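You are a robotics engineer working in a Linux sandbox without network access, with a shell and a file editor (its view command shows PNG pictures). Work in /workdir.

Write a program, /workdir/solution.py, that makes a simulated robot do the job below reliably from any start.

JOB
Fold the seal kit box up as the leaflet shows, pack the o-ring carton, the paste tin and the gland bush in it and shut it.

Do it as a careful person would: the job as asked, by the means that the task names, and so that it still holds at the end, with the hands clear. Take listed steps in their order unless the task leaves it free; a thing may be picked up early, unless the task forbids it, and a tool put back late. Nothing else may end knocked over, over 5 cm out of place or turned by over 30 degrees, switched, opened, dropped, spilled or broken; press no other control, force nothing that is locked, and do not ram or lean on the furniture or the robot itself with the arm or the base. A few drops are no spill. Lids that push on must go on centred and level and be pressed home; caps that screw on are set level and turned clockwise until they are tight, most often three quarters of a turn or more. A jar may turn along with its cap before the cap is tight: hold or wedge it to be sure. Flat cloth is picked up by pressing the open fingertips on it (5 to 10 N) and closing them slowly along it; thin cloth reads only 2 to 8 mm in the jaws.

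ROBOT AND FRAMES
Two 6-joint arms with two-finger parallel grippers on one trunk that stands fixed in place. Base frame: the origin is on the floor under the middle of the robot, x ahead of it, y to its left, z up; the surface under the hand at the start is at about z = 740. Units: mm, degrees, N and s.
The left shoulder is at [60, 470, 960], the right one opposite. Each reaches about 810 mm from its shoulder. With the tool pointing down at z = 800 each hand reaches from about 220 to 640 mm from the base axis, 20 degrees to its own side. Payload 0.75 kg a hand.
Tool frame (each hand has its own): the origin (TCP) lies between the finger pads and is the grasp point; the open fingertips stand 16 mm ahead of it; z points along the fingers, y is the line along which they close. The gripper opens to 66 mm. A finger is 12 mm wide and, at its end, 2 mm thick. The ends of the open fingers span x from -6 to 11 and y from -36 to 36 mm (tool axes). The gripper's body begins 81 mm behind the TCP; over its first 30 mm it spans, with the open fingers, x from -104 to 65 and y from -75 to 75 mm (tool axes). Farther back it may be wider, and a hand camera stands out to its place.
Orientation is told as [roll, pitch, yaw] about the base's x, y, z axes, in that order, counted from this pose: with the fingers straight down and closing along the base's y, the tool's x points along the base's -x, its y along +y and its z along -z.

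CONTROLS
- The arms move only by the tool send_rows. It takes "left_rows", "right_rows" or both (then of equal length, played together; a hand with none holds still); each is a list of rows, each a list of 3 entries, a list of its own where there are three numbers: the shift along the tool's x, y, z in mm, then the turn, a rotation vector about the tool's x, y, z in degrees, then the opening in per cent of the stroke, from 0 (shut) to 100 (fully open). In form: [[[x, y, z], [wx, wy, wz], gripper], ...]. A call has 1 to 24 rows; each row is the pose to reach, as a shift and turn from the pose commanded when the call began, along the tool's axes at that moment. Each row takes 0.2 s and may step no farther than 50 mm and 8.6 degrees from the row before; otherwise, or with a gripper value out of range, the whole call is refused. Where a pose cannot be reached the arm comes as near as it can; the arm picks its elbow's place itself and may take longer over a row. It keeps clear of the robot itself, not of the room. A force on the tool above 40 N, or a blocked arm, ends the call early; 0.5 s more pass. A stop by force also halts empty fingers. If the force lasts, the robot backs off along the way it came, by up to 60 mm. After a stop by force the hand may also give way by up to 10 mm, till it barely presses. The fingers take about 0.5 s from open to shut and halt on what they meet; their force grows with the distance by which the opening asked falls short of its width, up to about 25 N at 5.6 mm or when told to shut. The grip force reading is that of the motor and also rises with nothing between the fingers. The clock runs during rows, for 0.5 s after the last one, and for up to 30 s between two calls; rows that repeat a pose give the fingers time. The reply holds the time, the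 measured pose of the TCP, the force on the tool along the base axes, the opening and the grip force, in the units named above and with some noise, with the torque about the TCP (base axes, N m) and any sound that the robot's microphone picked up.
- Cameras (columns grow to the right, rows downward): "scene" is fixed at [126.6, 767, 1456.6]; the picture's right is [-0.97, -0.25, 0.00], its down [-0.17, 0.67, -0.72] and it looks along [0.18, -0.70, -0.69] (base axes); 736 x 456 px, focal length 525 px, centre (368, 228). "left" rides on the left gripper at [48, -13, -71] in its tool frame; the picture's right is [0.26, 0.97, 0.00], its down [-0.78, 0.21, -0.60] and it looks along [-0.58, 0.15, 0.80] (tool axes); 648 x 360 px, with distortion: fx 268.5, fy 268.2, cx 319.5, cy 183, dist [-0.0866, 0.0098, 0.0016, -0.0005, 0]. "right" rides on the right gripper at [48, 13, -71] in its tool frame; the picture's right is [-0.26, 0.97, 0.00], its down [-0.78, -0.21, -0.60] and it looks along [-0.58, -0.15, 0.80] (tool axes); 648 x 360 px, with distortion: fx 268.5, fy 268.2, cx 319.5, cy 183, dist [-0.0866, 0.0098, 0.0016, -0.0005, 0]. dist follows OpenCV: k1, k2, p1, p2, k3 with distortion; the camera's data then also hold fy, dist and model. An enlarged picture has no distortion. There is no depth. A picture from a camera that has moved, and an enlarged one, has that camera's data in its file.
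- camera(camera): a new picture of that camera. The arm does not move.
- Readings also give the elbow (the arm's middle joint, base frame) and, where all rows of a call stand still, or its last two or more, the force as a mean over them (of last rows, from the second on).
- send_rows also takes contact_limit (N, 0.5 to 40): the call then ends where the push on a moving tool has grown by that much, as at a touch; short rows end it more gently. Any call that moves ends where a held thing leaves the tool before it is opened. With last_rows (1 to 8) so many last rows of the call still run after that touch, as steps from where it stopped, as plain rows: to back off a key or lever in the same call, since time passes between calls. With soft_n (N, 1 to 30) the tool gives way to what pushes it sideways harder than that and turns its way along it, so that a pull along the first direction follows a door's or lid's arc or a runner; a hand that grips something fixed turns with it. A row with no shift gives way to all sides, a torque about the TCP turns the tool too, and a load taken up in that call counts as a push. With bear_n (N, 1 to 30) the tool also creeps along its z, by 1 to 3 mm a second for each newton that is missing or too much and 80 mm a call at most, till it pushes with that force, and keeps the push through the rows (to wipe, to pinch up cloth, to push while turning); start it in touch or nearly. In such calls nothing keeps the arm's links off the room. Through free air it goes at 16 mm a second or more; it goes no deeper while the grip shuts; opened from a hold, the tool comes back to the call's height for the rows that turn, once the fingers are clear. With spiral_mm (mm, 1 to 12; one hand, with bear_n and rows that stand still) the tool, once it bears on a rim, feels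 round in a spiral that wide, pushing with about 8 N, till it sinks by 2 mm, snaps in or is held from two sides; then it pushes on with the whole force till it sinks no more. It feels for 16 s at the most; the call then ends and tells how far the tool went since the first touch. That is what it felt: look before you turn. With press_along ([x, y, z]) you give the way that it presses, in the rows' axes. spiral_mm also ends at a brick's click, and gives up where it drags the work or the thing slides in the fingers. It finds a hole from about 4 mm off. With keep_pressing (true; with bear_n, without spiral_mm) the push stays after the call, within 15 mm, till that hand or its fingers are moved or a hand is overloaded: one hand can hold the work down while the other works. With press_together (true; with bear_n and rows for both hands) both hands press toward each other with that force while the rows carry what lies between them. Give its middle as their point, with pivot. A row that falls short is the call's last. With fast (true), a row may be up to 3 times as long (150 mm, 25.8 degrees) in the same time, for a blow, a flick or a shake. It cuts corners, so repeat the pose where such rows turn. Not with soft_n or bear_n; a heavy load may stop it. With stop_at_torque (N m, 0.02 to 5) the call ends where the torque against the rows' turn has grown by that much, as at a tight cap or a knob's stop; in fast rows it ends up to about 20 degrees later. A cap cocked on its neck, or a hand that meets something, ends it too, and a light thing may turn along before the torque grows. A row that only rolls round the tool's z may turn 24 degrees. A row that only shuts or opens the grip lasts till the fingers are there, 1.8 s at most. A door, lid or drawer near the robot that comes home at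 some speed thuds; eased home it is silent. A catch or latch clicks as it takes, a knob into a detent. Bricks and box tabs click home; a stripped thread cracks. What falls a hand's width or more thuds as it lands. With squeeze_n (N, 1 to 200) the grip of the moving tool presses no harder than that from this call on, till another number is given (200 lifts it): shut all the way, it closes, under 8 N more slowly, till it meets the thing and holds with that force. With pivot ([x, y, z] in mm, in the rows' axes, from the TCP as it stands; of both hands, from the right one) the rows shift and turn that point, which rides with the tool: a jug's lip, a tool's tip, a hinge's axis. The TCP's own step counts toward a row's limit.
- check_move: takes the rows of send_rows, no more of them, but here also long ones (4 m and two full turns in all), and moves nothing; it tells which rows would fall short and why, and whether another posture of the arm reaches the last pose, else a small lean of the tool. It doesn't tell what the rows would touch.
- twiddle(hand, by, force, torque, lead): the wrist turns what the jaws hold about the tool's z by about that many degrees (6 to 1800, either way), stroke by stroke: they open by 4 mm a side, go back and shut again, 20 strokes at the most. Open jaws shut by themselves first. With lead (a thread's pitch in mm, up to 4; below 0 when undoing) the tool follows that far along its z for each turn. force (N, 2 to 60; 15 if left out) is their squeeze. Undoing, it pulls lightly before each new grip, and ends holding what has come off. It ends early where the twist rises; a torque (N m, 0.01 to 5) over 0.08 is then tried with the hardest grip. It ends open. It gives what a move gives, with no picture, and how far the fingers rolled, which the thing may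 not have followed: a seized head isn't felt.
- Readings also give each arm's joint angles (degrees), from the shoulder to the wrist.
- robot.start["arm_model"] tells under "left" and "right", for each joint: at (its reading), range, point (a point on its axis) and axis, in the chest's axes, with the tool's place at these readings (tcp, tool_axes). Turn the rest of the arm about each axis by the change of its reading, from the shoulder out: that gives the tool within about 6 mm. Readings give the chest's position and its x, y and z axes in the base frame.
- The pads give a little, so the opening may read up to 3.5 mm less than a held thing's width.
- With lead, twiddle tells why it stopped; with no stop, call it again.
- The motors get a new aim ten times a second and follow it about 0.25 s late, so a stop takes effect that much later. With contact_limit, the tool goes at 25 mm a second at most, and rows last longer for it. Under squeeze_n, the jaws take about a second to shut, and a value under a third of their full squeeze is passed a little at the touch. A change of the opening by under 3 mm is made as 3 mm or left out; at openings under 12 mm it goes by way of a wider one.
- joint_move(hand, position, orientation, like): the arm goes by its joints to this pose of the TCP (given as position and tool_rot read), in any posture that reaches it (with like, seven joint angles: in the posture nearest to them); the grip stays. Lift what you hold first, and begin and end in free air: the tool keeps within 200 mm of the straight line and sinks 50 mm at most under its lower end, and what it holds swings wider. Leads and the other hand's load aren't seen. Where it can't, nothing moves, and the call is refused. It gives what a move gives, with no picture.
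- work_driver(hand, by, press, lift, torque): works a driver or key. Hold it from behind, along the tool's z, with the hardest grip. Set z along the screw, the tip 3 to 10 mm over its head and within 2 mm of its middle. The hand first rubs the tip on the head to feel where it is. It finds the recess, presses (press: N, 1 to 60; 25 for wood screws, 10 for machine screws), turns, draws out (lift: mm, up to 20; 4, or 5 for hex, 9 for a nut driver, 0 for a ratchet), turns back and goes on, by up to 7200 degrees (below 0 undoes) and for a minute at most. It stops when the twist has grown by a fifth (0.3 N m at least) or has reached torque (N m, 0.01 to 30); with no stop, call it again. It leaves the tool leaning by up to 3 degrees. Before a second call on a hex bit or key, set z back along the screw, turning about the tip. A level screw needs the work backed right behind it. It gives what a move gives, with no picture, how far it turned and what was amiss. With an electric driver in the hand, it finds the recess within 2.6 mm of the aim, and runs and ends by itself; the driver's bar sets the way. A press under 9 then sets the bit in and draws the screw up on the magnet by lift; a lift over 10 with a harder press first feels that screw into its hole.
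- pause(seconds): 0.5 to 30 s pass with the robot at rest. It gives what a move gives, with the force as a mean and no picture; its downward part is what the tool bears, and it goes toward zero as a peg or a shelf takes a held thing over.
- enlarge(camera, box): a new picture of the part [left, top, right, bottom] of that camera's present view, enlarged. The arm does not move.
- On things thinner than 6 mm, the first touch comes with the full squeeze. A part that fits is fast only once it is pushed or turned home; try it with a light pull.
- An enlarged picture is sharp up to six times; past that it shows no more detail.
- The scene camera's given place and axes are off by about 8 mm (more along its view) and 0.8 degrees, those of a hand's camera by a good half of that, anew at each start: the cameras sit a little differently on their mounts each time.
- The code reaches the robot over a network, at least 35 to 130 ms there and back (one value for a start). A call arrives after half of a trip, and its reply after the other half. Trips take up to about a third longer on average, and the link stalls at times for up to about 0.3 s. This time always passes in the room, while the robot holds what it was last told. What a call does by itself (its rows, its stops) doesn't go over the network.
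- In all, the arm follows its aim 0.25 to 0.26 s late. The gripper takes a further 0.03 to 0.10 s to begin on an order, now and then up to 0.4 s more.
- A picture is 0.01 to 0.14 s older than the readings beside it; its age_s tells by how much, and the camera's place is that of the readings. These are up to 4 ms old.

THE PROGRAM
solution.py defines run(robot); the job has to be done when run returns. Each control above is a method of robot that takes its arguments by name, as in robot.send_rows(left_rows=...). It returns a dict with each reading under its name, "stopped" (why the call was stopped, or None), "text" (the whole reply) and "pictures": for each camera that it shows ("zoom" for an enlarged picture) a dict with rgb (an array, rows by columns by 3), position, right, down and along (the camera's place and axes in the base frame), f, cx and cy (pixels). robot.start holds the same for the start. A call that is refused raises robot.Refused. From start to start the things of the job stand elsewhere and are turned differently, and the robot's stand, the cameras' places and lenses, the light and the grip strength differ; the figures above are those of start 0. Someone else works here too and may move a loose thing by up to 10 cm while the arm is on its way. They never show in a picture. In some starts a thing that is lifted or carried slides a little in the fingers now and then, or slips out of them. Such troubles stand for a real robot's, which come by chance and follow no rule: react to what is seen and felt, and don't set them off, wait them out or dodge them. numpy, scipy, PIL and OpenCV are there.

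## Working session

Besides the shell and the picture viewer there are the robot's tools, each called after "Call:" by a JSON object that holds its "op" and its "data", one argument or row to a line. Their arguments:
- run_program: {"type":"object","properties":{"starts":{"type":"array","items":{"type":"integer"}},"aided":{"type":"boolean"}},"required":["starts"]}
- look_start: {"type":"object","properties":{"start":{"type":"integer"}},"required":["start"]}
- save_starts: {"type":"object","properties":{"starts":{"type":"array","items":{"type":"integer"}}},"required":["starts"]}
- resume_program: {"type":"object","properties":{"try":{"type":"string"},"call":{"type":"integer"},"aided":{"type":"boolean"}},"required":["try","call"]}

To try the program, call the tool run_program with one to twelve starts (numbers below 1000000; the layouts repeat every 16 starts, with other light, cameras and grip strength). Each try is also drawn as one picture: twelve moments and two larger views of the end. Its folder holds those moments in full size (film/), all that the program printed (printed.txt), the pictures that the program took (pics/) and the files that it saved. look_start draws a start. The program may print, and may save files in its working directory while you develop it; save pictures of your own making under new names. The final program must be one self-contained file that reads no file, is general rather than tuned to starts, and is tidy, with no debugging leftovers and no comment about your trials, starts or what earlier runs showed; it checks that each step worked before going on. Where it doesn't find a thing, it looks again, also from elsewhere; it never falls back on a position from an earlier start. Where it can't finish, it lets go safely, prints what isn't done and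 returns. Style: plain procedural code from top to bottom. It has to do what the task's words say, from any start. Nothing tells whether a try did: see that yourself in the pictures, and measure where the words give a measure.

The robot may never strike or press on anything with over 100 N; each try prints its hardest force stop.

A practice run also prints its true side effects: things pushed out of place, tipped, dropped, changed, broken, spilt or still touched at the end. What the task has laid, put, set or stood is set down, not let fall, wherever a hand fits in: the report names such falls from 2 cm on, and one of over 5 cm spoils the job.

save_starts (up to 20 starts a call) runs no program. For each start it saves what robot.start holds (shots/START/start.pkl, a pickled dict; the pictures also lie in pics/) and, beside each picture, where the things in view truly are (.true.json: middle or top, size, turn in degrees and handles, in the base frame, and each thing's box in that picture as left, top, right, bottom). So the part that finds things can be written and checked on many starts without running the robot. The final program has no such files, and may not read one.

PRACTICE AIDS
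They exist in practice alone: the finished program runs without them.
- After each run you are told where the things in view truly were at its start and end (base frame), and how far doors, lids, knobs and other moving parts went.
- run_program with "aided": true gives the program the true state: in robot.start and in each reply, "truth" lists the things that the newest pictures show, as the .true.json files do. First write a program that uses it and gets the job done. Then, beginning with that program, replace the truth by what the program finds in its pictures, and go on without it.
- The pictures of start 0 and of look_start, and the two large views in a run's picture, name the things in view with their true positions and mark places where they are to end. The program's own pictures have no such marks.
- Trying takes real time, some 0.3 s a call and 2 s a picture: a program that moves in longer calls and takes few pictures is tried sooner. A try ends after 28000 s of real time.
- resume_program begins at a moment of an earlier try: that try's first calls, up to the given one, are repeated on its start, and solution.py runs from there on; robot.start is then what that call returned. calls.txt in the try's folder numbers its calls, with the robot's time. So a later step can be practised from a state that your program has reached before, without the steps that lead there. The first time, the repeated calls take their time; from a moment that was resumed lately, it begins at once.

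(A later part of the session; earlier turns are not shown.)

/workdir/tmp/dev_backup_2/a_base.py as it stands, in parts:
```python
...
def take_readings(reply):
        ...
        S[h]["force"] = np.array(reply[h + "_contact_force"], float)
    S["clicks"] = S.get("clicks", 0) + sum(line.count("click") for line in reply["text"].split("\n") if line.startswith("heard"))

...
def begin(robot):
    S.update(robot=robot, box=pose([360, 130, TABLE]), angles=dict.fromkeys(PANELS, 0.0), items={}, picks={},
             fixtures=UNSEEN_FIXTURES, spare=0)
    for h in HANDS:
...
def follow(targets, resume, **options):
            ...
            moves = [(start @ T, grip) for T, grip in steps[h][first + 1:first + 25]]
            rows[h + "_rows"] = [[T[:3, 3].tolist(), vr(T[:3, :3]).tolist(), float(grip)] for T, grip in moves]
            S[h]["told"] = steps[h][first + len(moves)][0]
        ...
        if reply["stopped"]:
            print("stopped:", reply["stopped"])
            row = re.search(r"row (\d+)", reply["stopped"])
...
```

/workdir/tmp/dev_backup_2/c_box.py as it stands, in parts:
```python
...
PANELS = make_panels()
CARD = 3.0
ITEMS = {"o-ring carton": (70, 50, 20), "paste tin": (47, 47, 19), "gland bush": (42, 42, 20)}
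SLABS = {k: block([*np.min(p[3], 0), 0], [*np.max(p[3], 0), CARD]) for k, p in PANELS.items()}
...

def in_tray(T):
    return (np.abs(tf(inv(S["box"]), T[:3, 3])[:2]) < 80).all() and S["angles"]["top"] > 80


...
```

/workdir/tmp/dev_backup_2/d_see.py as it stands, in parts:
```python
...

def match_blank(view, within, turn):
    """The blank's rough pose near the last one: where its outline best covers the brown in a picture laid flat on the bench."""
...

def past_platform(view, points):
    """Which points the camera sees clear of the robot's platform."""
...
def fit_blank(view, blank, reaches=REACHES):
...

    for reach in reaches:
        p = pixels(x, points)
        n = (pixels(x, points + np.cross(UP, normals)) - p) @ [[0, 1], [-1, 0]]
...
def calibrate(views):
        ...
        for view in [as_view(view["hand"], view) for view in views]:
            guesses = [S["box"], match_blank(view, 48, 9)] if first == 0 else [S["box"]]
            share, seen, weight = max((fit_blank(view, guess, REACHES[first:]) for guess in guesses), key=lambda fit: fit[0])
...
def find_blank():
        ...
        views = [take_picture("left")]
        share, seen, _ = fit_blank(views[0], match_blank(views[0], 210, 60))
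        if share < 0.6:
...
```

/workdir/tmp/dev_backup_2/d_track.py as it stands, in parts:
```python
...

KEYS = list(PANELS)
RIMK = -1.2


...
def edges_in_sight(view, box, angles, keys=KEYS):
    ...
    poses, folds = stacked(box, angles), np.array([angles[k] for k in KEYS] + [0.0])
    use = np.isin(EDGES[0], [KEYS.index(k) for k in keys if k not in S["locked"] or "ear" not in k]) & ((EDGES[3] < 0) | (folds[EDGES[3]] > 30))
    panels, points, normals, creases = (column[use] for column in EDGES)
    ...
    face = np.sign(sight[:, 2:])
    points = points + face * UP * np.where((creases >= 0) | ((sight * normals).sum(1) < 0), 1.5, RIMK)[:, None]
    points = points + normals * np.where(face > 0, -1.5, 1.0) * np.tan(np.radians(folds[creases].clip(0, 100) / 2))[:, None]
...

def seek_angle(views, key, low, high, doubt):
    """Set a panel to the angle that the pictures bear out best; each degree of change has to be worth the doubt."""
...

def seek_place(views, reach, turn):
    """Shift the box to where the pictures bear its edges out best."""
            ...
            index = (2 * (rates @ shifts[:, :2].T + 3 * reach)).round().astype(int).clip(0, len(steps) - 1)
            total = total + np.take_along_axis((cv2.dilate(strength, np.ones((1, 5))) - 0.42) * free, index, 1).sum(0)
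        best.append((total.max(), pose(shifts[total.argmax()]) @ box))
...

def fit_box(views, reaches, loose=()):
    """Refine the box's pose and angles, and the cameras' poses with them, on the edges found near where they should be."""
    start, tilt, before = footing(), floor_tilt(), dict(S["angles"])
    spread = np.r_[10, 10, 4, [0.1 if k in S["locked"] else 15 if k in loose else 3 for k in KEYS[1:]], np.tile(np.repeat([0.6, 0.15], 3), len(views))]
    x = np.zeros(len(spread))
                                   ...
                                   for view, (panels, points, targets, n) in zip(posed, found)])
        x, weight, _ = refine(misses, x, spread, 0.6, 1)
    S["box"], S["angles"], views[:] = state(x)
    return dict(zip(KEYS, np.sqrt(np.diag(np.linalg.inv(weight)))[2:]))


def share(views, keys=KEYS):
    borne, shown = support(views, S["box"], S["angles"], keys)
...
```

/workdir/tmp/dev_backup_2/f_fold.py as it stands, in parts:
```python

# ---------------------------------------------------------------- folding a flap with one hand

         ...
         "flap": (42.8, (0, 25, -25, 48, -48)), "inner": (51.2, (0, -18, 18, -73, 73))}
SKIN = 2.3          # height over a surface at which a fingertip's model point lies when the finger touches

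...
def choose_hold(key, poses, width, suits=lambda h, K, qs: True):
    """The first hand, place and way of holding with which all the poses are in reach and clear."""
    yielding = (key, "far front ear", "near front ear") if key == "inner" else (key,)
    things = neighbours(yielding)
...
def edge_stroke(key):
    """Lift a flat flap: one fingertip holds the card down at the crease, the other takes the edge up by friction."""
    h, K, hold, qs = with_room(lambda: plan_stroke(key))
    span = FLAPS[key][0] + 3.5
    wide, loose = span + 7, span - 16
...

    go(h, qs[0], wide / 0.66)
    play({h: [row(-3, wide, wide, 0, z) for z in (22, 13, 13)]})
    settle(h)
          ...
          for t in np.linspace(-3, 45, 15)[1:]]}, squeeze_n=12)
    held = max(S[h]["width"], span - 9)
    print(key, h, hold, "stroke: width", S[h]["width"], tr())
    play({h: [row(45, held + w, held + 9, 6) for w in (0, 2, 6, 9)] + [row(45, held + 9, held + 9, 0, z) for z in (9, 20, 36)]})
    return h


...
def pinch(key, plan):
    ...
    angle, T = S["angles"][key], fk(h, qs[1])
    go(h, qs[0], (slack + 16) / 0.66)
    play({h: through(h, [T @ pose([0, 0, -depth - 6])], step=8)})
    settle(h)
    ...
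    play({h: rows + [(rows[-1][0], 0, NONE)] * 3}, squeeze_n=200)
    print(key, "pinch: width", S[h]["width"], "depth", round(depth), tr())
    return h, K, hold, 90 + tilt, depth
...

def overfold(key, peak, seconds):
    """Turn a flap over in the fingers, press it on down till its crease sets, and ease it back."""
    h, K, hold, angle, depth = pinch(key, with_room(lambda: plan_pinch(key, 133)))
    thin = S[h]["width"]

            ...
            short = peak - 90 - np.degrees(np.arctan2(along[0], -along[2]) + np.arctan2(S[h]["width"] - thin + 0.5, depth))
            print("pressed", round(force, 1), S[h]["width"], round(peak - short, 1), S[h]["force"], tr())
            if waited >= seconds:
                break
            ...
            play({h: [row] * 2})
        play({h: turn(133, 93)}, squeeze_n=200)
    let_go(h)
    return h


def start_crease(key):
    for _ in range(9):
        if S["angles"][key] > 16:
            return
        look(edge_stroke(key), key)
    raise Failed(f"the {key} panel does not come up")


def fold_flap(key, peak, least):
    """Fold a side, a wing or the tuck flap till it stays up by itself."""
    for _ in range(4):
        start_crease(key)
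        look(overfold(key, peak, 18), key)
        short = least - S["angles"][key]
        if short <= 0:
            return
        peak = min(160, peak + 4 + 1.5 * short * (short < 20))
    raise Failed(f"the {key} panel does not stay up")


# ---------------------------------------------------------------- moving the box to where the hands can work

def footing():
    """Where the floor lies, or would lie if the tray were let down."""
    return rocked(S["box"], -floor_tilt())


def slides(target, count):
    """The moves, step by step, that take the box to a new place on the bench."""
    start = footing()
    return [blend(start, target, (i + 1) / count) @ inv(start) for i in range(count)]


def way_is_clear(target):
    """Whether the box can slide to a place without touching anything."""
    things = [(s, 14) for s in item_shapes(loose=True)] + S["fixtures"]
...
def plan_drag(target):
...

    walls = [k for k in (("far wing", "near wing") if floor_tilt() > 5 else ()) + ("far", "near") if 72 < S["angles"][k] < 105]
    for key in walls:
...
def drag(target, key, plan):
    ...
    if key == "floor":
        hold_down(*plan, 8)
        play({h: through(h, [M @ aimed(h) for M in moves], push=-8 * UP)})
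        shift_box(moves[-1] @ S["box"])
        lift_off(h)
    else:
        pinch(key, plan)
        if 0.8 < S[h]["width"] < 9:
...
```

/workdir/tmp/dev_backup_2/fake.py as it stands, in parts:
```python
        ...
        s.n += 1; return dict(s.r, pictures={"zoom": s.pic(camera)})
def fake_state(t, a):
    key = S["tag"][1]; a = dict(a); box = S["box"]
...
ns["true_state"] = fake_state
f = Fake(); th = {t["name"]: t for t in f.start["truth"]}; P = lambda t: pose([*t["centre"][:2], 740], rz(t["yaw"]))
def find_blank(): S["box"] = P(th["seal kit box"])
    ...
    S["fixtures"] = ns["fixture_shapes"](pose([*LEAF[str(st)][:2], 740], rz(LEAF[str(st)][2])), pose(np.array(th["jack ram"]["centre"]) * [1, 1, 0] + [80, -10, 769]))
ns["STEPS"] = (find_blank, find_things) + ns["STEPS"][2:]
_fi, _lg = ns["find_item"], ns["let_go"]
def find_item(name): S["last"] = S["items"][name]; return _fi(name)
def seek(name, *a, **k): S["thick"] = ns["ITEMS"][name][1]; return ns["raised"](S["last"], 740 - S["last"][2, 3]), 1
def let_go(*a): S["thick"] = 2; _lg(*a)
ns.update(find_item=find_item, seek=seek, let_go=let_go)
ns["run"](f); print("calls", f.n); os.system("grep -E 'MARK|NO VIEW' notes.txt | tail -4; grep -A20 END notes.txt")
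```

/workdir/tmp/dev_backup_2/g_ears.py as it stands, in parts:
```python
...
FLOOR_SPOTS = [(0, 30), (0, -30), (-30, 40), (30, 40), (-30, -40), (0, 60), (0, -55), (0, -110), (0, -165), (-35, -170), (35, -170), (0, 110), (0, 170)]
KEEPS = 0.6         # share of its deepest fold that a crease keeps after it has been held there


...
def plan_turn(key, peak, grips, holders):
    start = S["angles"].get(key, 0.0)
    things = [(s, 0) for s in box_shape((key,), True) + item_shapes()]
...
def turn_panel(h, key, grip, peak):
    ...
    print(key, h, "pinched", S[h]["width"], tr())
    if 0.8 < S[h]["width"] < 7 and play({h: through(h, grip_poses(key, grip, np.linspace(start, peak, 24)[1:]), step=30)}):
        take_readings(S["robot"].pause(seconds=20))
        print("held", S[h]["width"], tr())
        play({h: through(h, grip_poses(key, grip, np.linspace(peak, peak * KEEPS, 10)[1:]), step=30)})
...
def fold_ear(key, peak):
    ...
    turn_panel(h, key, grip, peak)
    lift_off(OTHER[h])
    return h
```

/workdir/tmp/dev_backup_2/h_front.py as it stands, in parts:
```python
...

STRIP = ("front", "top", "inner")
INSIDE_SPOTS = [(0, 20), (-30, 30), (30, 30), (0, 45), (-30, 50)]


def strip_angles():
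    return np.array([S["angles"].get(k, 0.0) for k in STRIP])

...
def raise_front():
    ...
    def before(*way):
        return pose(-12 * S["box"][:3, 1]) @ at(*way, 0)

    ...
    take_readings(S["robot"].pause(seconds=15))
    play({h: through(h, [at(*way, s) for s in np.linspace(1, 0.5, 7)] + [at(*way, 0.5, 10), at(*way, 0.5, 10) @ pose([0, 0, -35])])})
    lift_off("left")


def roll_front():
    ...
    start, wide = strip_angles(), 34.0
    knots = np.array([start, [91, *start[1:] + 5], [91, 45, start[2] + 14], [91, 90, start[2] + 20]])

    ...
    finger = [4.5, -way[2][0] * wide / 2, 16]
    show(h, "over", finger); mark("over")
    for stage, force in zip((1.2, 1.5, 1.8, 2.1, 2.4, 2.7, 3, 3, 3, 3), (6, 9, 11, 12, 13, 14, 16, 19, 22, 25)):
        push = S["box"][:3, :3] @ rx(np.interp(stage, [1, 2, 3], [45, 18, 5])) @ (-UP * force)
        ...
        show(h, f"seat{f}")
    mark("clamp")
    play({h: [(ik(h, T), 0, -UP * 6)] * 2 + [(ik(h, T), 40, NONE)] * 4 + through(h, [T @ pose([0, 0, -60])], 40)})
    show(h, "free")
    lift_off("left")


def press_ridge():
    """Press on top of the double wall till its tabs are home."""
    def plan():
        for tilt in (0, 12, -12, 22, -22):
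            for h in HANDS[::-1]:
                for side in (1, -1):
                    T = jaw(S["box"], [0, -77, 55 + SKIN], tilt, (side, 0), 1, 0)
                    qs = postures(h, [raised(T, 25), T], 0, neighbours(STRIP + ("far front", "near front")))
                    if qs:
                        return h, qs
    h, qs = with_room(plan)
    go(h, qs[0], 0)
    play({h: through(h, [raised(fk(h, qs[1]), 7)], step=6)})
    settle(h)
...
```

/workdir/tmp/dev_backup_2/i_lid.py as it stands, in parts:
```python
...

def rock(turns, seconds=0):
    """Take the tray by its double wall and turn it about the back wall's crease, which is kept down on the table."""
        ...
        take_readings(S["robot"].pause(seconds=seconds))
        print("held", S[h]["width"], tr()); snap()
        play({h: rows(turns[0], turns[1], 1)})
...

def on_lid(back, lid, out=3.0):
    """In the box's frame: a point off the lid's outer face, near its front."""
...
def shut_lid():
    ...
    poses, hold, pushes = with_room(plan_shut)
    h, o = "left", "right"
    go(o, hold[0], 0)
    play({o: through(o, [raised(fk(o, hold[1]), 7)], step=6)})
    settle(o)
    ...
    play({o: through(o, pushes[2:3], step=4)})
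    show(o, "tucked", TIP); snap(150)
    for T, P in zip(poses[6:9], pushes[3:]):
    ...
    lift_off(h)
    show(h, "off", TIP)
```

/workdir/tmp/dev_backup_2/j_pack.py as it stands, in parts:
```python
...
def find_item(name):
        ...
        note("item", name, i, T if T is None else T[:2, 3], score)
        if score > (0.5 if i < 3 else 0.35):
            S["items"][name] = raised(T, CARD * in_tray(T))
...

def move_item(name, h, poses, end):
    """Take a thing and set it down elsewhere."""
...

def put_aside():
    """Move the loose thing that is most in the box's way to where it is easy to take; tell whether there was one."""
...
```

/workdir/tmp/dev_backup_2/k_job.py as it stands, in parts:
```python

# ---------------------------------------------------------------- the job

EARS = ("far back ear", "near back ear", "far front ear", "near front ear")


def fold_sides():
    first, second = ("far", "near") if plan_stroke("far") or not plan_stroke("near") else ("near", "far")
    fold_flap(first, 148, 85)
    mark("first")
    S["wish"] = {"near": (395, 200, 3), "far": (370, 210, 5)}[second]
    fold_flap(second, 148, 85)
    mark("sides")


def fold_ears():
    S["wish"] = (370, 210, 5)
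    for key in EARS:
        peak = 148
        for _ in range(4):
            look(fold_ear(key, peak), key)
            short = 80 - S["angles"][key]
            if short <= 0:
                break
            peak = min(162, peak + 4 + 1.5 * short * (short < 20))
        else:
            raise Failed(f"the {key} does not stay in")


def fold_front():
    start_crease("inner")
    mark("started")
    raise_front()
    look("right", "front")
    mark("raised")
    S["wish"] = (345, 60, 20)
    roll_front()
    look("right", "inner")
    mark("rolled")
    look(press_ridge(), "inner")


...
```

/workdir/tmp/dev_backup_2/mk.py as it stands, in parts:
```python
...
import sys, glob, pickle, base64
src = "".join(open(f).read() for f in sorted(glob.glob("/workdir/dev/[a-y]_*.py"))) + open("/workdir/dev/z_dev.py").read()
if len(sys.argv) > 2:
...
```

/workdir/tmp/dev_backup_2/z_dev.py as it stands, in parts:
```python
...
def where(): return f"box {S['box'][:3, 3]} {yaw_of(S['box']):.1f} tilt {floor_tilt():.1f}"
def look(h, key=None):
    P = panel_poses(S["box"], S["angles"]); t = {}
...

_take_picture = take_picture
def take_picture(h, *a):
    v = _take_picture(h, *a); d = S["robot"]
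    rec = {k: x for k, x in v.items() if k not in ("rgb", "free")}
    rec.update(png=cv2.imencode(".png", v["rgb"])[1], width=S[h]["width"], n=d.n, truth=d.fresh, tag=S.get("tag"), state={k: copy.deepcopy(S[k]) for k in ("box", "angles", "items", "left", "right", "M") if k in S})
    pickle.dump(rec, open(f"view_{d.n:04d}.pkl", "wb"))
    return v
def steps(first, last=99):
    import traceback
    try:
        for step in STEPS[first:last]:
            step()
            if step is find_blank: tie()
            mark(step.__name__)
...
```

```bash
cd /workdir; python3 - <<'E'
import re
def sub(f, a, b, n=1):
    s = open(f).read()
    assert s.count(a) >= 1, (f, a)
    assert n == 0 or s.count(a) == n, (f, a, s.count(a))
    open(f, "w").write(s.replace(a, b))

sub("dev/a_base.py", 'print("stopped:", reply["stopped"])', 'note("stopped:", reply["stopped"])')
sub("dev/a_base.py", 'S["clicks"] = S.get("clicks", 0) + sum(', 'S["clicks"] += sum(')
sub("dev/a_base.py", 'fixtures=UNSEEN_FIXTURES, spare=0)', 'fixtures=UNSEEN_FIXTURES, spare=0, clicks=0, clearness=0.75)')

sub("dev/c_box.py", '''def in_tray(T):
    return (np.abs(tf(inv(S["box"]), T[:3, 3])[:2]) < 80).all() and S["angles"]["top"] > 80
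''', '''def footing():
    """Where the floor lies, or would lie if the tray were let down."""
    return rocked(S["box"], -floor_tilt())


def is_rolled(angles):
    """Whether the front wall stands with its inner wall rolled over the ears."""
    return angles["front"] > 80 and angles["top"] + angles["inner"] > 165


def in_tray(T):
    return (np.abs(tf(inv(S["box"]), T[:3, 3])[:2]) < 80).all() and is_rolled(S["angles"])
''')
sub("dev/c_box.py", 'CARD = 3.0\n', '''STRIP = ("front", "top", "inner")
FRONT_EARS = ("far front ear", "near front ear")
LOCKED = (*STRIP, *FRONT_EARS, "far", "near")       # the panels that the rolled front wall holds square
CARD = 3.0
''')
sub("dev/f_fold.py", '''def footing():
    """Where the floor lies, or would lie if the tray were let down."""
    return rocked(S["box"], -floor_tilt())


''', '')
sub("dev/h_front.py", 'STRIP = ("front", "top", "inner")\n', '')

s = open("dev/d_see.py").read()
a, b = s.index("def match_blank"), s.index("def past_platform")
s = s[:a] + '''def match_box(view, box, angles, within, turn):
    """The box's rough pose near a given one: where its outline best covers the brown in a picture laid flat on the bench."""
    cell, half, camera = 6.0, 62 + within // 6, camera_pose(view)
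    ticks, middle, eye = cell * np.arange(-half, half + 1), np.r_[box[:2, 3], TABLE], camera[:3, 3]
    ground = middle + np.dstack([*np.meshgrid(ticks, ticks), np.zeros((len(ticks),) * 2)])
    brown = sample((brownness(view) - 0.45) * view["free"], project(view, camera, ground))
    best = []
    for yaw in range(-turn, turn + 1, 3):
        poses, shape = panel_poses(pose(box[:3, 3], rz(yaw) @ box[:3, :3]), angles), np.zeros((125, 125), np.float32)
        for key, panel in PANELS.items():
            rays = tf(poses[key], np.insert(panel[3], 2, 0, 1)) - eye
            corners = eye + rays * (TABLE - eye[2]) / np.minimum(rays[:, 2:], -20) - middle
            cv2.fillPoly(shape, [np.round((corners[:, :2] / cell + 62) * 8).astype(np.int32)], 1, shift=3)
        _, score, _, at = cv2.minMaxLoc(cv2.matchTemplate(brown, 2 * shape - cv2.dilate(shape, np.ones((9, 9))), cv2.TM_CCORR))
        best.append((score, pose([*ticks[np.array(at) + 62], 0]) @ poses[None]))
    return max(best, key=lambda b: b[0])[1]


''' + s[b:]
s = s.replace("match_blank(view, 48, 9)", 'match_box(view, S["box"], S["angles"], 48, 9)').replace("match_blank(views[0], 210, 60)", 'match_box(views[0], S["box"], S["angles"], 210, 60)')
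open("dev/d_see.py", "w").write(s)

f = "dev/d_track.py"
sub(f, "RIMK = -1.2\n", "")
sub(f, "1.5, RIMK)", "1.5, -1.2)")
sub(f, 'if k not in S["locked"] or "ear" not in k]', 'if k not in FRONT_EARS or not is_rolled(angles)]')
s = open(f).read()
a, b = s.index("def seek_angle"), s.index("def seek_place")
s = s[:a] + '''def merit(views, box, angles, keys=KEYS):
    borne, shown = support(views, box, angles, keys)
    return borne - CHANCE * shown


def clearness(views, keys=KEYS):
    """The share of some panels' edges that the pictures bear out."""
    borne, shown = support(views, S["box"], S["angles"], keys)
    return borne / shown if shown > 8 else 1.0


def seek_angle(views, key, doubt):
    """Set a panel to the angle that the pictures bear out best; each degree of change has to be worth the doubt."""
    tipped, now = key == "back" and floor_tilt() > 5, S["angles"][key]
    states = [(rocked(footing(), a) if tipped else S["box"], {**S["angles"], key: a})
              for a in (now, *np.arange(-35 if "ear" in key else 0, 125, 2.5))]
    S["box"], S["angles"] = max(states, key=lambda state: merit(views, *state, KEYS if tipped else family(key)) -
                                doubt * min(abs(state[1][key] - now), 30))


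''' + s[b:]
a = s.index("def share(")
s = s[:a] + '''def track(views, key, box, angles):
    """From a guess, find the box's state in pictures: how well it explains them, how clear they are, and the state."""
    S["box"], S["angles"], views = box, dict(angles), list(views)
    free = [k for k in KEYS[1:] if k not in LOCKED or not is_rolled(angles)]
    seek_place(views, 12, 4)
    for k in free:
        if k != "top" and (k == key or clearness(views, [k]) < 0.55):
            seek_angle(views, k, 0.15 * (k != key))
    fit_box(views, [15 if k == key and k in free else 3 if k in free else 0.1 for k in KEYS[1:]])
    angles = {k: max(a, -35 if "ear" in k else 0) for k, a in S["angles"].items()}
    return merit(views, S["box"], angles), clearness(views), S["box"], angles


# For each view of the box: the hand, and the swings, tilts and rolls from which it may look.
BOX_VIEWS = (("left", [(0, -10, 0), (0, 21, 180), (0, 0, 0), (0, 10, 0)]),
             ("left", [(swing, tilt, 0) for tilt in (20, 12, 30) for swing in (0, -20, 20)]),
             ("right", [(0, 15, 0), (0, 25, 0), (20, 30, 0), (0, 40, 0), (-20, 40, 0)]))


def view_box(h, ways, key, whole=False):
    """A list with a picture of the floor and a panel, enlarged unless the whole view is asked for; empty if none can be taken."""
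    poses = panel_poses(S["box"], S["angles"])
    keys = {"floor", key, *(STRIP if key in STRIP else ("lid", "flap") if key in family("back") else ())}
    points = np.vstack([tf(poses[k], SLABS[k][2]) for k in keys])
    park(OTHER[h])
    if not view_from(h, np.r_[(points.min(0) + points.max(0))[:2] / 2, TABLE + 20], 330, ways):
        return []
    around = np.vstack([points + d for d in ([25, 25, 50], [-25, -25, 0], [25, -25, 0], [-25, 25, 50])])
    return [with_slopes(take_picture(h, None if whole else around))]


def look(key, *others):
    """See where the box is and how its panels stand, one above all; others are poses and angles that it may have instead."""
    guesses, more = [(S["box"], S["angles"]), *others], []
    for attempt in range(3):
        start, views = (S["box"], S["angles"]), []
        for h, ways in BOX_VIEWS:
            views += view_box(h, ways, key) if len(views) < 2 + attempt else []
        fits = [track(views, key, *guess) for guess in guesses + more] if views else [(0, 0, *start)]
        _, clear, box, angles = max(fits, key=lambda fit: fit[0])
        note("fits", key, len(views), [(round(float(f[0])), round(float(f[1]), 2)) for f in fits])
        S["box"], S["angles"] = start
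        if clear > min(S["clearness"], 0.75) - 0.07 - 0.04 * attempt:
            shift_box(box)
            S.update(angles=angles, clearness=clear)
            note_truth(key)
            return
        for view in view_box(*BOX_VIEWS[0], "floor", True):
            more = [(match_box(view, match_box(view, box, angles, 130, 45), angles, 40, 9), angles) for box, angles in guesses]
            shift_box(more[0][0])
    raise Failed("the box was lost from sight")
'''
s = s.replace("def fit_box(views, reaches, loose=()):", "def fit_box(views, spreads):")
s = s.replace('''[0.1 if k in S["locked"] else 15 if k in loose else 3 for k in KEYS[1:]]''', "spreads")
s = s.replace("    for reach in reaches:\n        box, angles, posed", "    for reach in (6, 5, 4, 3):\n        box, angles, posed")
s = s.replace("        x, weight, _ = refine(misses, x, spread, 0.6, 1)", "        x = refine(misses, x, spread, 0.6, 1)[0]")
s = s.replace("    return dict(zip(KEYS, np.sqrt(np.diag(np.linalg.inv(weight)))[2:]))\n", "")
s = s.replace("- 0.42) * free", "- CHANCE) * free").replace("KEYS = list(PANELS)\n", "KEYS = list(PANELS)\nCHANCE = 0.42       # the strength that an edge has to pass to speak for a guess\n")
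open(f, "w").write(s)
E
grep -n "locked\|share" dev/d_track.py
```

```text
57:    share = (CARD / 2 - local[..., 2]) / (rays[..., 2] + 1e-6)
58:    x, y = ((local[..., i] + share * rays[..., i] + shift).clip(0, size).round().astype(int) for i, shift, size in ((0, 145, 289), (1, 200, 539)))
59:    hidden = (FACES[np.arange(len(KEYS))[:, None], y, x] > 0) & (share > 0.002) & (share < 1)
107:    """The share of some panels' edges that the pictures bear out."""
```

```bash
cd /workdir; python3 - <<'E'
def sub(f, a, b, n=1):
    s = open(f).read()
    assert s.count(a) >= 1, (f, a)
    assert n == 0 or s.count(a) == n, (f, a, s.count(a))
    open(f, "w").write(s.replace(a, b))
def between(f, a, b, new):
    s = open(f).read(); i = s.index(a); j = s.index(b, i) if b else len(s)
    open(f, "w").write(s[:i] + new + s[j:])

f = "dev/f_fold.py"
sub(f, '(key, "far front ear", "near front ear") if key == "inner"', '(key, *FRONT_EARS) if key == "inner"')
sub(f, '''one fingertip holds the card down at the crease, the other takes the edge up by friction."""''',
       '''one fingertip holds the card down at the crease, the other takes the edge up by friction.

    Tells whether the edge stayed on the finger to the end."""''')
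sub(f, "    go(h, qs[0], wide / 0.66)\n", "    park(OTHER[h])\n    go(h, qs[0], wide / 0.66)\n")
sub(f, '''    held = max(S[h]["width"], span - 9)
    print(key, h, hold, "stroke: width", S[h]["width"], tr())
''', '''    lifted, held = S[h]["width"] > loose + 3, max(S[h]["width"], span - 9)
    note(key, h, hold, "stroke: width", S[h]["width"], lifted, tr())
''')
sub(f, "for z in (9, 20, 36)]})\n    return h\n", "for z in (9, 20, 36)]})\n    return lifted\n")
sub(f, "    go(h, qs[0], (slack + 16) / 0.66)\n", "    park(OTHER[h])\n    go(h, qs[0], (slack + 16) / 0.66)\n")
sub(f, 'print(key, "pinch', 'note(key, "pinch')
sub(f, 'print("pressed"', 'note("pressed"')
sub(f, "def overfold(key, peak, seconds):", "def overfold(key, peak):")
sub(f, "if waited >= seconds:", "if waited >= 18:")
sub(f, '''    h, K, hold, angle, depth = pinch(key, with_room(lambda: plan_pinch(key, 133)))
''', '''    start_crease(key)
    h, K, hold, angle, depth = pinch(key, with_room(lambda: plan_pinch(key, 133)))
''')
sub(f, '''        play({h: turn(133, 93)}, squeeze_n=200)
    let_go(h)
    return h
''', '''        play({h: turn(133, 93)}, squeeze_n=200)
        S["angles"].update({k: -13.0 for k in family(key)}, **{key: KEEPS * peak})
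    let_go(h)
''')
between(f, "def start_crease", "# ----------------------------------------------------------------  ".strip()[:20] + "-" * 46 + " moving", '''def start_crease(key):
    """Stroke a flat flap up till a finger can get under it."""
    for _ in range(7):
        if sum(S["angles"][k] for k in (STRIP if key == "inner" else (key,))) > 16.5:
            return
        if not edge_stroke(key):
            edge_stroke(key)
        look(key)
    raise Failed(f"the {key} panel does not come up")


def fold(key, bend, peak, least):
    """Bend a panel far past its place, if need be more than once, till it stays there by itself."""
    for attempt in range(5):
        short = least - 1.5 * max(0, attempt - 1) - S["angles"][key]
        if short <= 0:
            return
        if attempt < 4:
            peak = min(160, peak + 5 * (short < 8))
            bend(key, peak)
            look(key)
    raise Failed(f"the {key} panel does not stay up")


''')
sub(f, '''        hold_down(*plan, 8)
''', '''        park(OTHER[h])
        hold_down(*plan, 8)
''')
sub(f, "        let_go(h)\n    look(h, key)\n", "        let_go(h)\n    look(key)\n")
sub(f, "SKIN = 2.3 ", "KEEPS = 0.6         # share of its deepest fold that a crease keeps after it has been held there\nSKIN = 2.3 ")

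f = "dev/g_ears.py"
sub(f, "KEEPS = 0.6         # share of its deepest fold that a crease keeps after it has been held there\n", "")
sub(f, 'S["angles"].get(key, 0.0)', 'S["angles"][key]', 2)
sub(f, "print(", "note(", 0)
sub(f, '''step=30)})
    let_go(h, 24)''', '''step=30)})
        S["angles"][key] = KEEPS * peak
    let_go(h, 24)''')
sub(f, "    lift_off(OTHER[h])\n    return h\n", "    lift_off(OTHER[h])\n")

f = "dev/h_front.py"
sub(f, 'S["angles"].get(k, 0.0)', 'S["angles"][k]')
sub(f, "print(", "note(", 0)
sub(f, '''        return pose(-12 * S["box"][:3, 1]) @ at(*way, 0)''', '''        return pose(-24 * S["box"][:3, 1]) @ at(*way, 0)''')
sub(f, '''at(*way, 0.5, 10) @ pose([0, 0, -35])])})
    lift_off("left")''', '''at(*way, 0.5, 10) @ pose([0, 0, -35])])})
    lift_off("left")
    S["angles"]["front"] = 50.0
    look("front", (S["box"], dict(S["angles"], front=start[0])))''')
sub(f, "[91, 45, start[2] + 14], [91, 90, start[2] + 20]])", "[91, max(45, start[1] + 10), start[2] + 14], [91, 90, start[2] + 20]])")
sub(f, '''    show(h, "over", finger); mark("over")\n''', '''    show(h, "over", finger)\n''')
sub(f, '''    mark("clamp")\n''', '')
sub(f, '''    show(h, "free")
    lift_off("left")
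''', '''    show(h, "free")
    lift_off("left")
    look_at_roll()


def look_at_roll():
    """See whether the double wall stands or has sprung open."""
    sprung = [(S["box"], dict(S["angles"], front=55.0, top=top, inner=30.0)) for top in (5.0, 45.0)]
    S["angles"].update(dict.fromkeys(LOCKED, 89.7))
    look("inner", *sprung)
    if is_rolled(S["angles"]):
        S["angles"].update(dict.fromkeys(LOCKED, 89.7))
''')
sub(f, "def press_ridge():", "def press_ridge(u):")
sub(f, "[0, -77, 55 + SKIN]", "[u, -77, 55 + SKIN]")
sub(f, 'neighbours(STRIP + ("far front", "near front"))', 'neighbours(STRIP + FRONT_EARS)')
sub(f, "    h, qs = with_room(plan)\n", "    h, qs = with_room(plan)\n    park(OTHER[h])\n")
sub(f, '''    lift_off(h)
    return h
''', '''    lift_off(h)
    look_at_roll()
''')

f = "dev/i_lid.py"
sub(f, '''print("held", S[h]["width"], tr()); snap()''', '''note("held", S[h]["width"], tr())''')
sub(f, '''; snap(150)''', '')
sub(f, "print(", "note(", 0)
between(f, "def rock(", "def on_lid", '''def rock(tilts):
    """Take the tray by its double wall and turn it about the back wall's crease, which is kept down on the table.

    With two tilts, it is held at the first till the crease sets, and then eased back to the second."""
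    turns = np.array(tilts) - floor_tilt()
    h, grasp = with_room(lambda: plan_rock(turns))
    start = S["box"]
    crease = tf(start, [0, 81.6, 0])

    def rows(a, b, force):
        poses = [rocked(start, c) @ grasp for c in np.linspace(a, b, int(abs(b - a) / 4) + 2)]
        return [(ik(h, T), 0, np.r_[-UP * force, np.cross(crease - tf(T, TIP), -UP * force) / 1000]) for T in poses]

    park(OTHER[h])
    go(h, ik(h, start @ grasp @ pose([0, 0, -50])), 34 / 0.66)
    play({h: through(h, [start @ grasp @ pose([0, 0, -35])], step=8)})
    settle(h)
    play({h: through(h, [start @ grasp], step=7) + [(ik(h, start @ grasp), 0, NONE)] * 4}, squeeze_n=200)
    note("rock: width", S[h]["width"], tr())
    if 5 < S[h]["width"] < 14 and play({h: rows(0, turns[0], 3)}) and len(turns) > 1:
        take_readings(S["robot"].pause(seconds=20))
        note("held", S[h]["width"], tr())
        play({h: rows(*turns, 1)})
        S["angles"]["back"] = 40.0
    note("rocked", S[h]["width"], tr())
    let_go(h, 34, 50)
    flat, tipped = footing(), rocked(footing(), max(S["angles"]["back"], 20))
    S["box"], other = (tipped, flat) if tilts[-1] else (flat, tipped)
    look("back", (other, S["angles"]))


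''')
sub(f, 'S["angles"].get(k, 0.0)', 'S["angles"][k]')
sub(f, '''    h, o = "left", "right"
''', '''    h, o = "left", "right"
    park(h)
''')
for m in ("half", "guided", "home"): sub(f, f'    mark("{m}")\n', '')
sub(f, '''    show(h, "off", TIP)
''', '''    show(h, "off", TIP)
    ajar = [(S["box"], dict(S["angles"], back=back, lid=lid)) for back, lid in ((S["angles"]["back"], S["angles"]["lid"]), (55.0, 45.0), (80.0, 70.0))]
    S["angles"].update(back=88.5, lid=92.0, flap=87.0)
    look("lid", *ajar)
''')

f = "dev/j_pack.py"
sub(f, "if score > (0.5 if i < 3 else 0.35):", "if score > (0.5 if i < 3 and not in_tray(last) else 0.35):")
between(f, "def move_item", "def put_aside", '''def carry(h, name, poses):
    """Take a held thing from the first pose through the others; tell whether it got there."""
    for leg in (poses[1:2], poses[2:-1], [poses[-1] @ pose([0, 0, -26])], poses[-1:]):
        if leg[0] is poses[-1]:
            settle(h)
        if not play({h: through(h, leg, step=6 if len(leg) == 1 else 14)}, resume=0) or not is_held(h, name):
            return False
    return True


def is_held(h, name):
    return abs(S[h]["width"] - ITEMS[name][1] + 1) < 5


def move_item(name, h, poses, end):
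    """Take a thing and set it down elsewhere; if it meets something on the way, it is put back."""
    start = S["items"][name]
    park(OTHER[h])
    go(h, ik(h, poses[0] @ pose([0, 0, -60])), 100)
    T, score = seek(name, [take_picture(h)], np.r_[start[:2, 3] - 20, start[:2, 3] + 20], start[2, 3])
    note("over", name, T[:2, 3] - start[:2, 3], score)
    if score < 0.3 or apart(T, start)[0] > 5:
        return
    play({h: through(h, [poses[0] @ pose([0, 0, -28])], step=8)})
    settle(h)
    play({h: through(h, poses[:1], step=6)})
    play({h: [(S[h]["aim"], 0, NONE)] * 8}, resume=0, squeeze_n=SQUEEZE[name])
    note("grasp", name, S[h]["width"])
    if is_held(h, name) and carry(h, name, poses):
        S["items"][name] = end
    elif is_held(h, name):
        nearest = min(range(2, len(poses) - 1), key=lambda i: apart(poses[i], here(h))[0])
        carry(h, name, [here(h), *poses[nearest::-1]])
    note("carried", S[h]["width"], S["items"][name] is end)
    let_go(h, min(66, max(ITEMS[name][1], S[h]["width"]) + SLACK - 1), 70)
    look("floor")


''')

open("dev/k_job.py", "w").write('''

# ---------------------------------------------------------------- the job

def fold_sides():
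    flat = [key for key in ("far", "near") if S["angles"][key] < 80]
    if len(flat) == 2 and not plan_stroke("far") and plan_stroke("near"):
        flat.reverse()
    for i, key in enumerate(flat):
        S["wish"] = {"near": (395, 200, 3), "far": (370, 210, 5)}[key] if i else None
        fold(key, overfold, 148, 85)
        mark(key)


def fold_ears():
    S["wish"] = (370, 210, 5)
    for key in ("far back ear", "near back ear", *FRONT_EARS):
        fold(key, fold_ear, 148, 80)


def fold_front():
    presses = 0
    for _ in range(10):
        if S["angles"]["front"] < 35:
            start_crease("inner")
            mark("started")
            raise_front()
        elif not is_rolled(S["angles"]):
            mark("raised")
            S.update(wish=(345, 60, 20), clicks=0)
            roll_front()
        elif presses == 0 or presses < 3 and S["clicks"] < 2:
            mark("rolled")
            press_ridge((0, -48, 48)[presses])
            presses += 1
        else:
            return
    raise Failed("the double wall does not stay up")


def fold_back():
    S["wish"] = (390, 70, 3)
    for _ in range(4):
        if floor_tilt() > 25:
            return
        rock((96, 56))
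    raise Failed("the back wall's crease does not set")


def fold_lid_flaps():
    for key, peak, least in (("far wing", 150, 83), ("near wing", 150, 83), ("flap", 138, 74)):
        fold(key, overfold, peak, least)
        mark(key)


def pack_all():
    for _ in range(3):
        if floor_tilt() > 5:
            rock((0,))
    if floor_tilt() > 5:
        raise Failed("the tray does not lie flat")
    for name in ITEMS:
        pack(name)
        mark(name)


def shut_box():
    for _ in range(3):
        shut_lid()
        angles = S["angles"]
        if angles["back"] > 80 and angles["back"] + angles["lid"] > 173 and min(angles[k] for k in family("lid")) > 60:
            return
    raise Failed("the lid does not stay shut")


STEPS = (("finding the box", find_blank), ("finding the things", find_things), ("folding the sides up", fold_sides),
         ("folding the ears in", fold_ears), ("rolling the front wall", fold_front), ("folding the back wall up", fold_back),
         ("folding the wings and the flap in", fold_lid_flaps), ("packing", pack_all), ("shutting the lid", shut_box))


def withdraw():
    """Let go of whatever the hands hold or press on, and take them away."""
    for h in HANDS:
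        try:
            if here(h)[2, 3] < TABLE + 170:
                let_go(h, min(66, S[h]["width"] + 20))
            park(h)
        except (Failed, S["robot"].Refused) as trouble:
            print(trouble)


def do_step(step):
    """Do a step, starting it anew from a fresh look if it goes wrong; tell what went wrong last, if it was not done."""
    for attempt in range(3):
        try:
            if attempt and step is not find_blank:
                look("floor")
            return step()
        except (Failed, S["robot"].Refused) as trouble:
            reason = str(trouble)
            note("TROUBLE", reason)
            S.update(wish=None, spare=0)
            withdraw()
    return reason


def run(robot):
    begin(robot)
    for i, (_, step) in enumerate(STEPS):
        reason = do_step(step)
        if reason:
            print(f"Stopped because {reason}. Not done: {', '.join(name for name, _ in STEPS[i:])}.")
            return
    withdraw()
    print("The box is folded, packed and shut.")
''')

f = "dev/z_dev.py"
between(f, "def look(h, key=None):", "_take_picture = take_picture", '''def note_truth(key):
    t = S.pop("seen", {}); S["looks"] = S.get("looks", 0) + 1
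    line = f"look {S['looks']} {key} call {S['robot'].n} t {S['robot'].last.get('t')} clear {S['clearness']:.2f} {where()} " + " ".join(f"{SHORT[k]}={S['angles'][n]:.0f}" for k, n in LONG.items() if abs(S["angles"][n]) > 1.5)
    box, angles = true_state(t, S["angles"]) if t else (None, None)
    if box is not None:
        d = inv(rocked(box, -np.degrees(np.arctan2(-box[2, 1], box[2, 2])))) @ footing()
        line += f" || OFF {d[0, 3]:.1f} {d[1, 3]:.1f} {yaw_of(d):.1f} " + " ".join(f"{SHORT[k]}:{S['angles'][n]:.0f}/{angles[n]:.0f}" for k, n in LONG.items() if abs(S["angles"][n] - angles[n]) > 3)
    pickle.dump(dict(box=box, angles=angles, truth=t, key=key, est=(S["box"], S["angles"]), n=S["robot"].n), open(f"look_{S['looks']:03d}.pkl", "wb"))
    note(line)
_look = look
def look(key, *others):
    S["seen"] = {}; S["tag"] = (S.get("looks", 0) + 1, key); S["guesses"] = copy.deepcopy([(S["box"], S["angles"]), *others])
    try: _look(key, *others)
    finally: S["tag"] = None

''')
sub(f, "v = _take_picture(h, *a); d = S[\"robot\"]\n", "v = _take_picture(h, *a); d = S[\"robot\"]; S.setdefault(\"seen\", {}).update(d.fresh)\n")
sub(f, '"left", "right", "M")', '"left", "right", "M", "guesses")')
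between(f, "def steps(", None, '''def steps(first, last=99):
    import traceback
    try:
        for _, step in STEPS[first:last]:
            reason = do_step(step)
            if reason: note("END", reason); _print("NOT DONE", step.__name__, reason); mark("end"); return
            if step is find_blank and S["robot"].truth: tie()
            mark(step.__name__)
        withdraw(); _print("DONE")
    except Exception: note("END", traceback.format_exc()[-900:]); _print("CRASH"); mark("end")
''')
E
sed -n '/def start_crease/,/def way_is_clear/p' dev/f_fold.py; grep -n "print(" dev/[a-y]_*.py
```

```text
def start_crease(key):
    """Stroke a flat flap up till a finger can get under it."""
    for _ in range(7):
        if sum(S["angles"][k] for k in (STRIP if key == "inner" else (key,))) > 16.5:
            return
        if not edge_stroke(key):
            edge_stroke(key)
        look(key)
    raise Failed(f"the {key} panel does not come up")


def fold(key, bend, peak, least):
    """Bend a panel far past its place, if need be more than once, till it stays there by itself."""
    for attempt in range(5):
        short = least - 1.5 * max(0, attempt - 1) - S["angles"][key]
        if short <= 0:
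            return
        if attempt < 4:
            peak = min(160, peak + 5 * (short < 8))
            bend(key, peak)
            look(key)
    raise Failed(f"the {key} panel does not stay up")


# ---------------------------------------------------------------- moving the box to where the hands can work

def slides(target, count):
    """The moves, step by step, that take the box to a new place on the bench."""
    start = footing()
    return [blend(start, target, (i + 1) / count) @ inv(start) for i in range(count)]


def way_is_clear(target):
dev/k_job.py:89:            print(trouble)
dev/k_job.py:112:            print(f"Stopped because {reason}. Not done: {', '.join(name for name, _ in STEPS[i:])}.")
dev/k_job.py:115:    print("The box is folded, packed and shut.")
```

```bash
cd /workdir; python3 - <<'E'
def sub(f, a, b, n=1):
    s = open(f).read()
    assert s.count(a) >= 1, (f, a)
    open(f, "w").write(s.replace(a, b))
def between(f, a, b, new):
    s = open(f).read(); i = s.index(a); j = s.index(b, i) if b else len(s)
    open(f, "w").write(s[:i] + new + s[j:])
sub("dev/a_base.py", "float(grip)] for T, grip in moves]", "min(float(grip), 100.0)] for T, grip in moves]")
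f = "dev/fake.py"
between(f, "def fake_state", "f = Fake()", '''def track(views, key, box, a):
    a = dict(a)
    if key == "inner" and a["front"] < 10: a.update(inner=19, top=1)
    elif key in ns["FLAPS"] and a[key] < 16: a[key] = 22
    return 1, 0.8, box, a
ns["track"] = track; ns["note_truth"] = lambda key: None
''')
sub(f, 'ns["STEPS"] = (find_blank, find_things) + ns["STEPS"][2:]', 'ns["STEPS"] = (("a", find_blank), ("b", find_things)) + ns["STEPS"][2:]')
sub(f, "def let_go(*a): S[\"thick\"] = 2; _lg(*a)\n", '''def let_go(*a): S["thick"] = 2; _lg(*a)
_rock = ns["rock"]
def rock(t): S["thick"] = 8.5; _rock(t)
ns["rock"] = rock
''')
sub(f, "grep -E 'MARK|NO VIEW' notes.txt | tail -4;", "grep -E 'MARK|NO VIEW' notes.txt | tail -2; grep TROUBLE notes.txt;")
f = "tmp/sim.py"
between(f, "def look(h,key):", "def find_item", '''def view_box(h,ways,key,whole=False,_v=view_box):
    v=_v(h,ways,key,whole)
    if not v: LOG.append(f"!NOVIEW{h[0]}{len(ways)}:{key}")
    return v
def with_slopes(v): return v
def note_truth(key): pass
def track(views,key,box,a):
    a=dict(a)
    if key=="inner" and a["front"]<10: a.update(inner=19,top=1)
    elif key in FLAPS and a[key]<16: a[key]=22
    return 1,0.8,box,a
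''')
sub(f, "def w(*a): S[\"step\"]", "def w(*a): S[\"thick\"]=8.5 if f==\"rock\" else 2; S[\"step\"]")
sub(f, "for step in STEPS[2:]: step()", "for _,step in STEPS[2:]: step()")
sub(f, 'spare=0,step="",picks={})', 'spare=0,step="",picks={},clicks=0,clearness=.75)')
sub(f, 'force=NONE); rebase(h)', 'force=NONE,seat=inv(read_pose(h,r.start))@given_pose(r.start["pictures"][h])); rebase(h)')
E
python3 dev/mk.py dev/x38.py && (time timeout 300 python3 dev/fake.py 12)
```

```text
MARK pack_all call 542 t 0.0
MARK shut_box call 573 t 0.0
DONE
calls 574
real	0m16.762s
user	0m15.377s
sys	0m0.461s
```

```bash
cd /workdir; cat > tmp/tk2.py <<'E'
exec(open('/workdir/tmp/lk.py').read())
import time
exec([l for l in open("/workdir/dev/z_dev.py") if l.startswith("LONG")][0]); SH={v:k for k,v in LONG.items()}
run=sys.argv[1]; rng=np.random.default_rng(0)
for (n,key),rs in looks(run).items():
    if n%3: continue
    T=truth(run,n); vs=[with_slopes(revive(r)) for r in rs if r["hand"]=="left"]
    a=T["angles"]; box=T["box"]
    m,c,b,an=track(vs,key,box,a)
    bad=pose([*rng.uniform(-45,45,2),0])@pose(box[:3,3],rz(rng.uniform(-15,15))@box[:3,:3])
    m2,c2,_,_=track(vs,key,bad,a)
    g=match_box(vs[0],match_box(vs[0],bad,a,130,45),a,40,9)
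    m3,c3,b3,_=track(vs,key,g,a)
    print(n,key,f"{m:.0f} {c:.2f} | displaced {m2:.0f} {c2:.2f} | match {np.round(apart(g,box),1)} -> {m3:.0f} {c3:.2f} {np.round(apart(b3,box),1)}",flush=True)
E
(timeout 280 python3 tmp/tk2.py 060_start12 > tmp/o1.txt 2>&1 & timeout 280 python3 tmp/sim.py 0 3 7 9 15 > tmp/o2.txt 2>&1; wait); cat tmp/o1.txt tmp/o2.txt
```

```text
3 far 224 0.82 | displaced 7 0.43 | match [2.7 1.2] -> 224 0.82 [0.7 0.1]
6 near 256 0.81 | displaced -34 0.36 | match [2.4 0.4] -> 256 0.81 [0.4 0.3]
9 far back ear 298 0.80 | displaced 293 0.80 | match [14.9  1.7] -> 298 0.81 [0.2 0.2]
12 near front ear 306 0.77 | displaced -13 0.40 | match [3.2 0.1] -> 306 0.77 [0.3 0.2]
15 front 319 0.77 | displaced 59 0.53 | match [6.4 0.9] -> 319 0.77 [0.5 0.3]
18 inner 296 0.77 | displaced 97 0.54 | match [5.8 1.8] -> 295 0.77 [0.4 0.1]
21 far wing 263 0.76 | displaced 78 0.50 | match [1.  0.8] -> 263 0.76 [0.9 0.4]
24 far wing 303 0.76 | displaced -39 0.37 | match [4.6 1.6] -> 306 0.76 [0.9 0.4]
27 near wing 369 0.78 | displaced 44 0.56 | match [2.2 0.1] -> 371 0.78 [0.8 0.6]
30 back 410 0.78 | displaced 68 0.48 | match [11.7  1.5] -> 409 0.78 [0.7 0.2]
33 floor 333 0.74 | displaced 135 0.56 | match [5.3 1.1] -> 334 0.74 [0.7 0.3]
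0 ok 11s [edge_s:n>[395, 200],3] [fold_e:fbe>[370, 210],5] [roll_f>[360, 60],20] [rock>[390, 70],3]
3 ok 14s [edge_s:n>[395, 200],3] [fold_e:fbe>[370, 210],5] [roll_f>[360, 60],20] [rock>[390, 70],3]
7 ok 41s [edge_s:n>[395, 240],3] [fold_e:fbe>[370, 230],5] [raise_>[370, 230],-1] [roll_f>[330, 140],20] [rock>[390, 110],-9] [aside o-ring carton [260, -210]] [pack:oc>[350, 55],8]
9 ok 40s [edge_s:f>[385, 210],11] [fold_e:fbe>[370, 210],5] [roll_f>[390, 80],20] [rock>[420, 70],3] [pack:oc>[410, 35],14]
15 ok 10s [edge_s:n>[395, 200],3] [fold_e:fbe>[370, 210],5] [roll_f>[360, 80],26] [rock>[405, 70],3]
```

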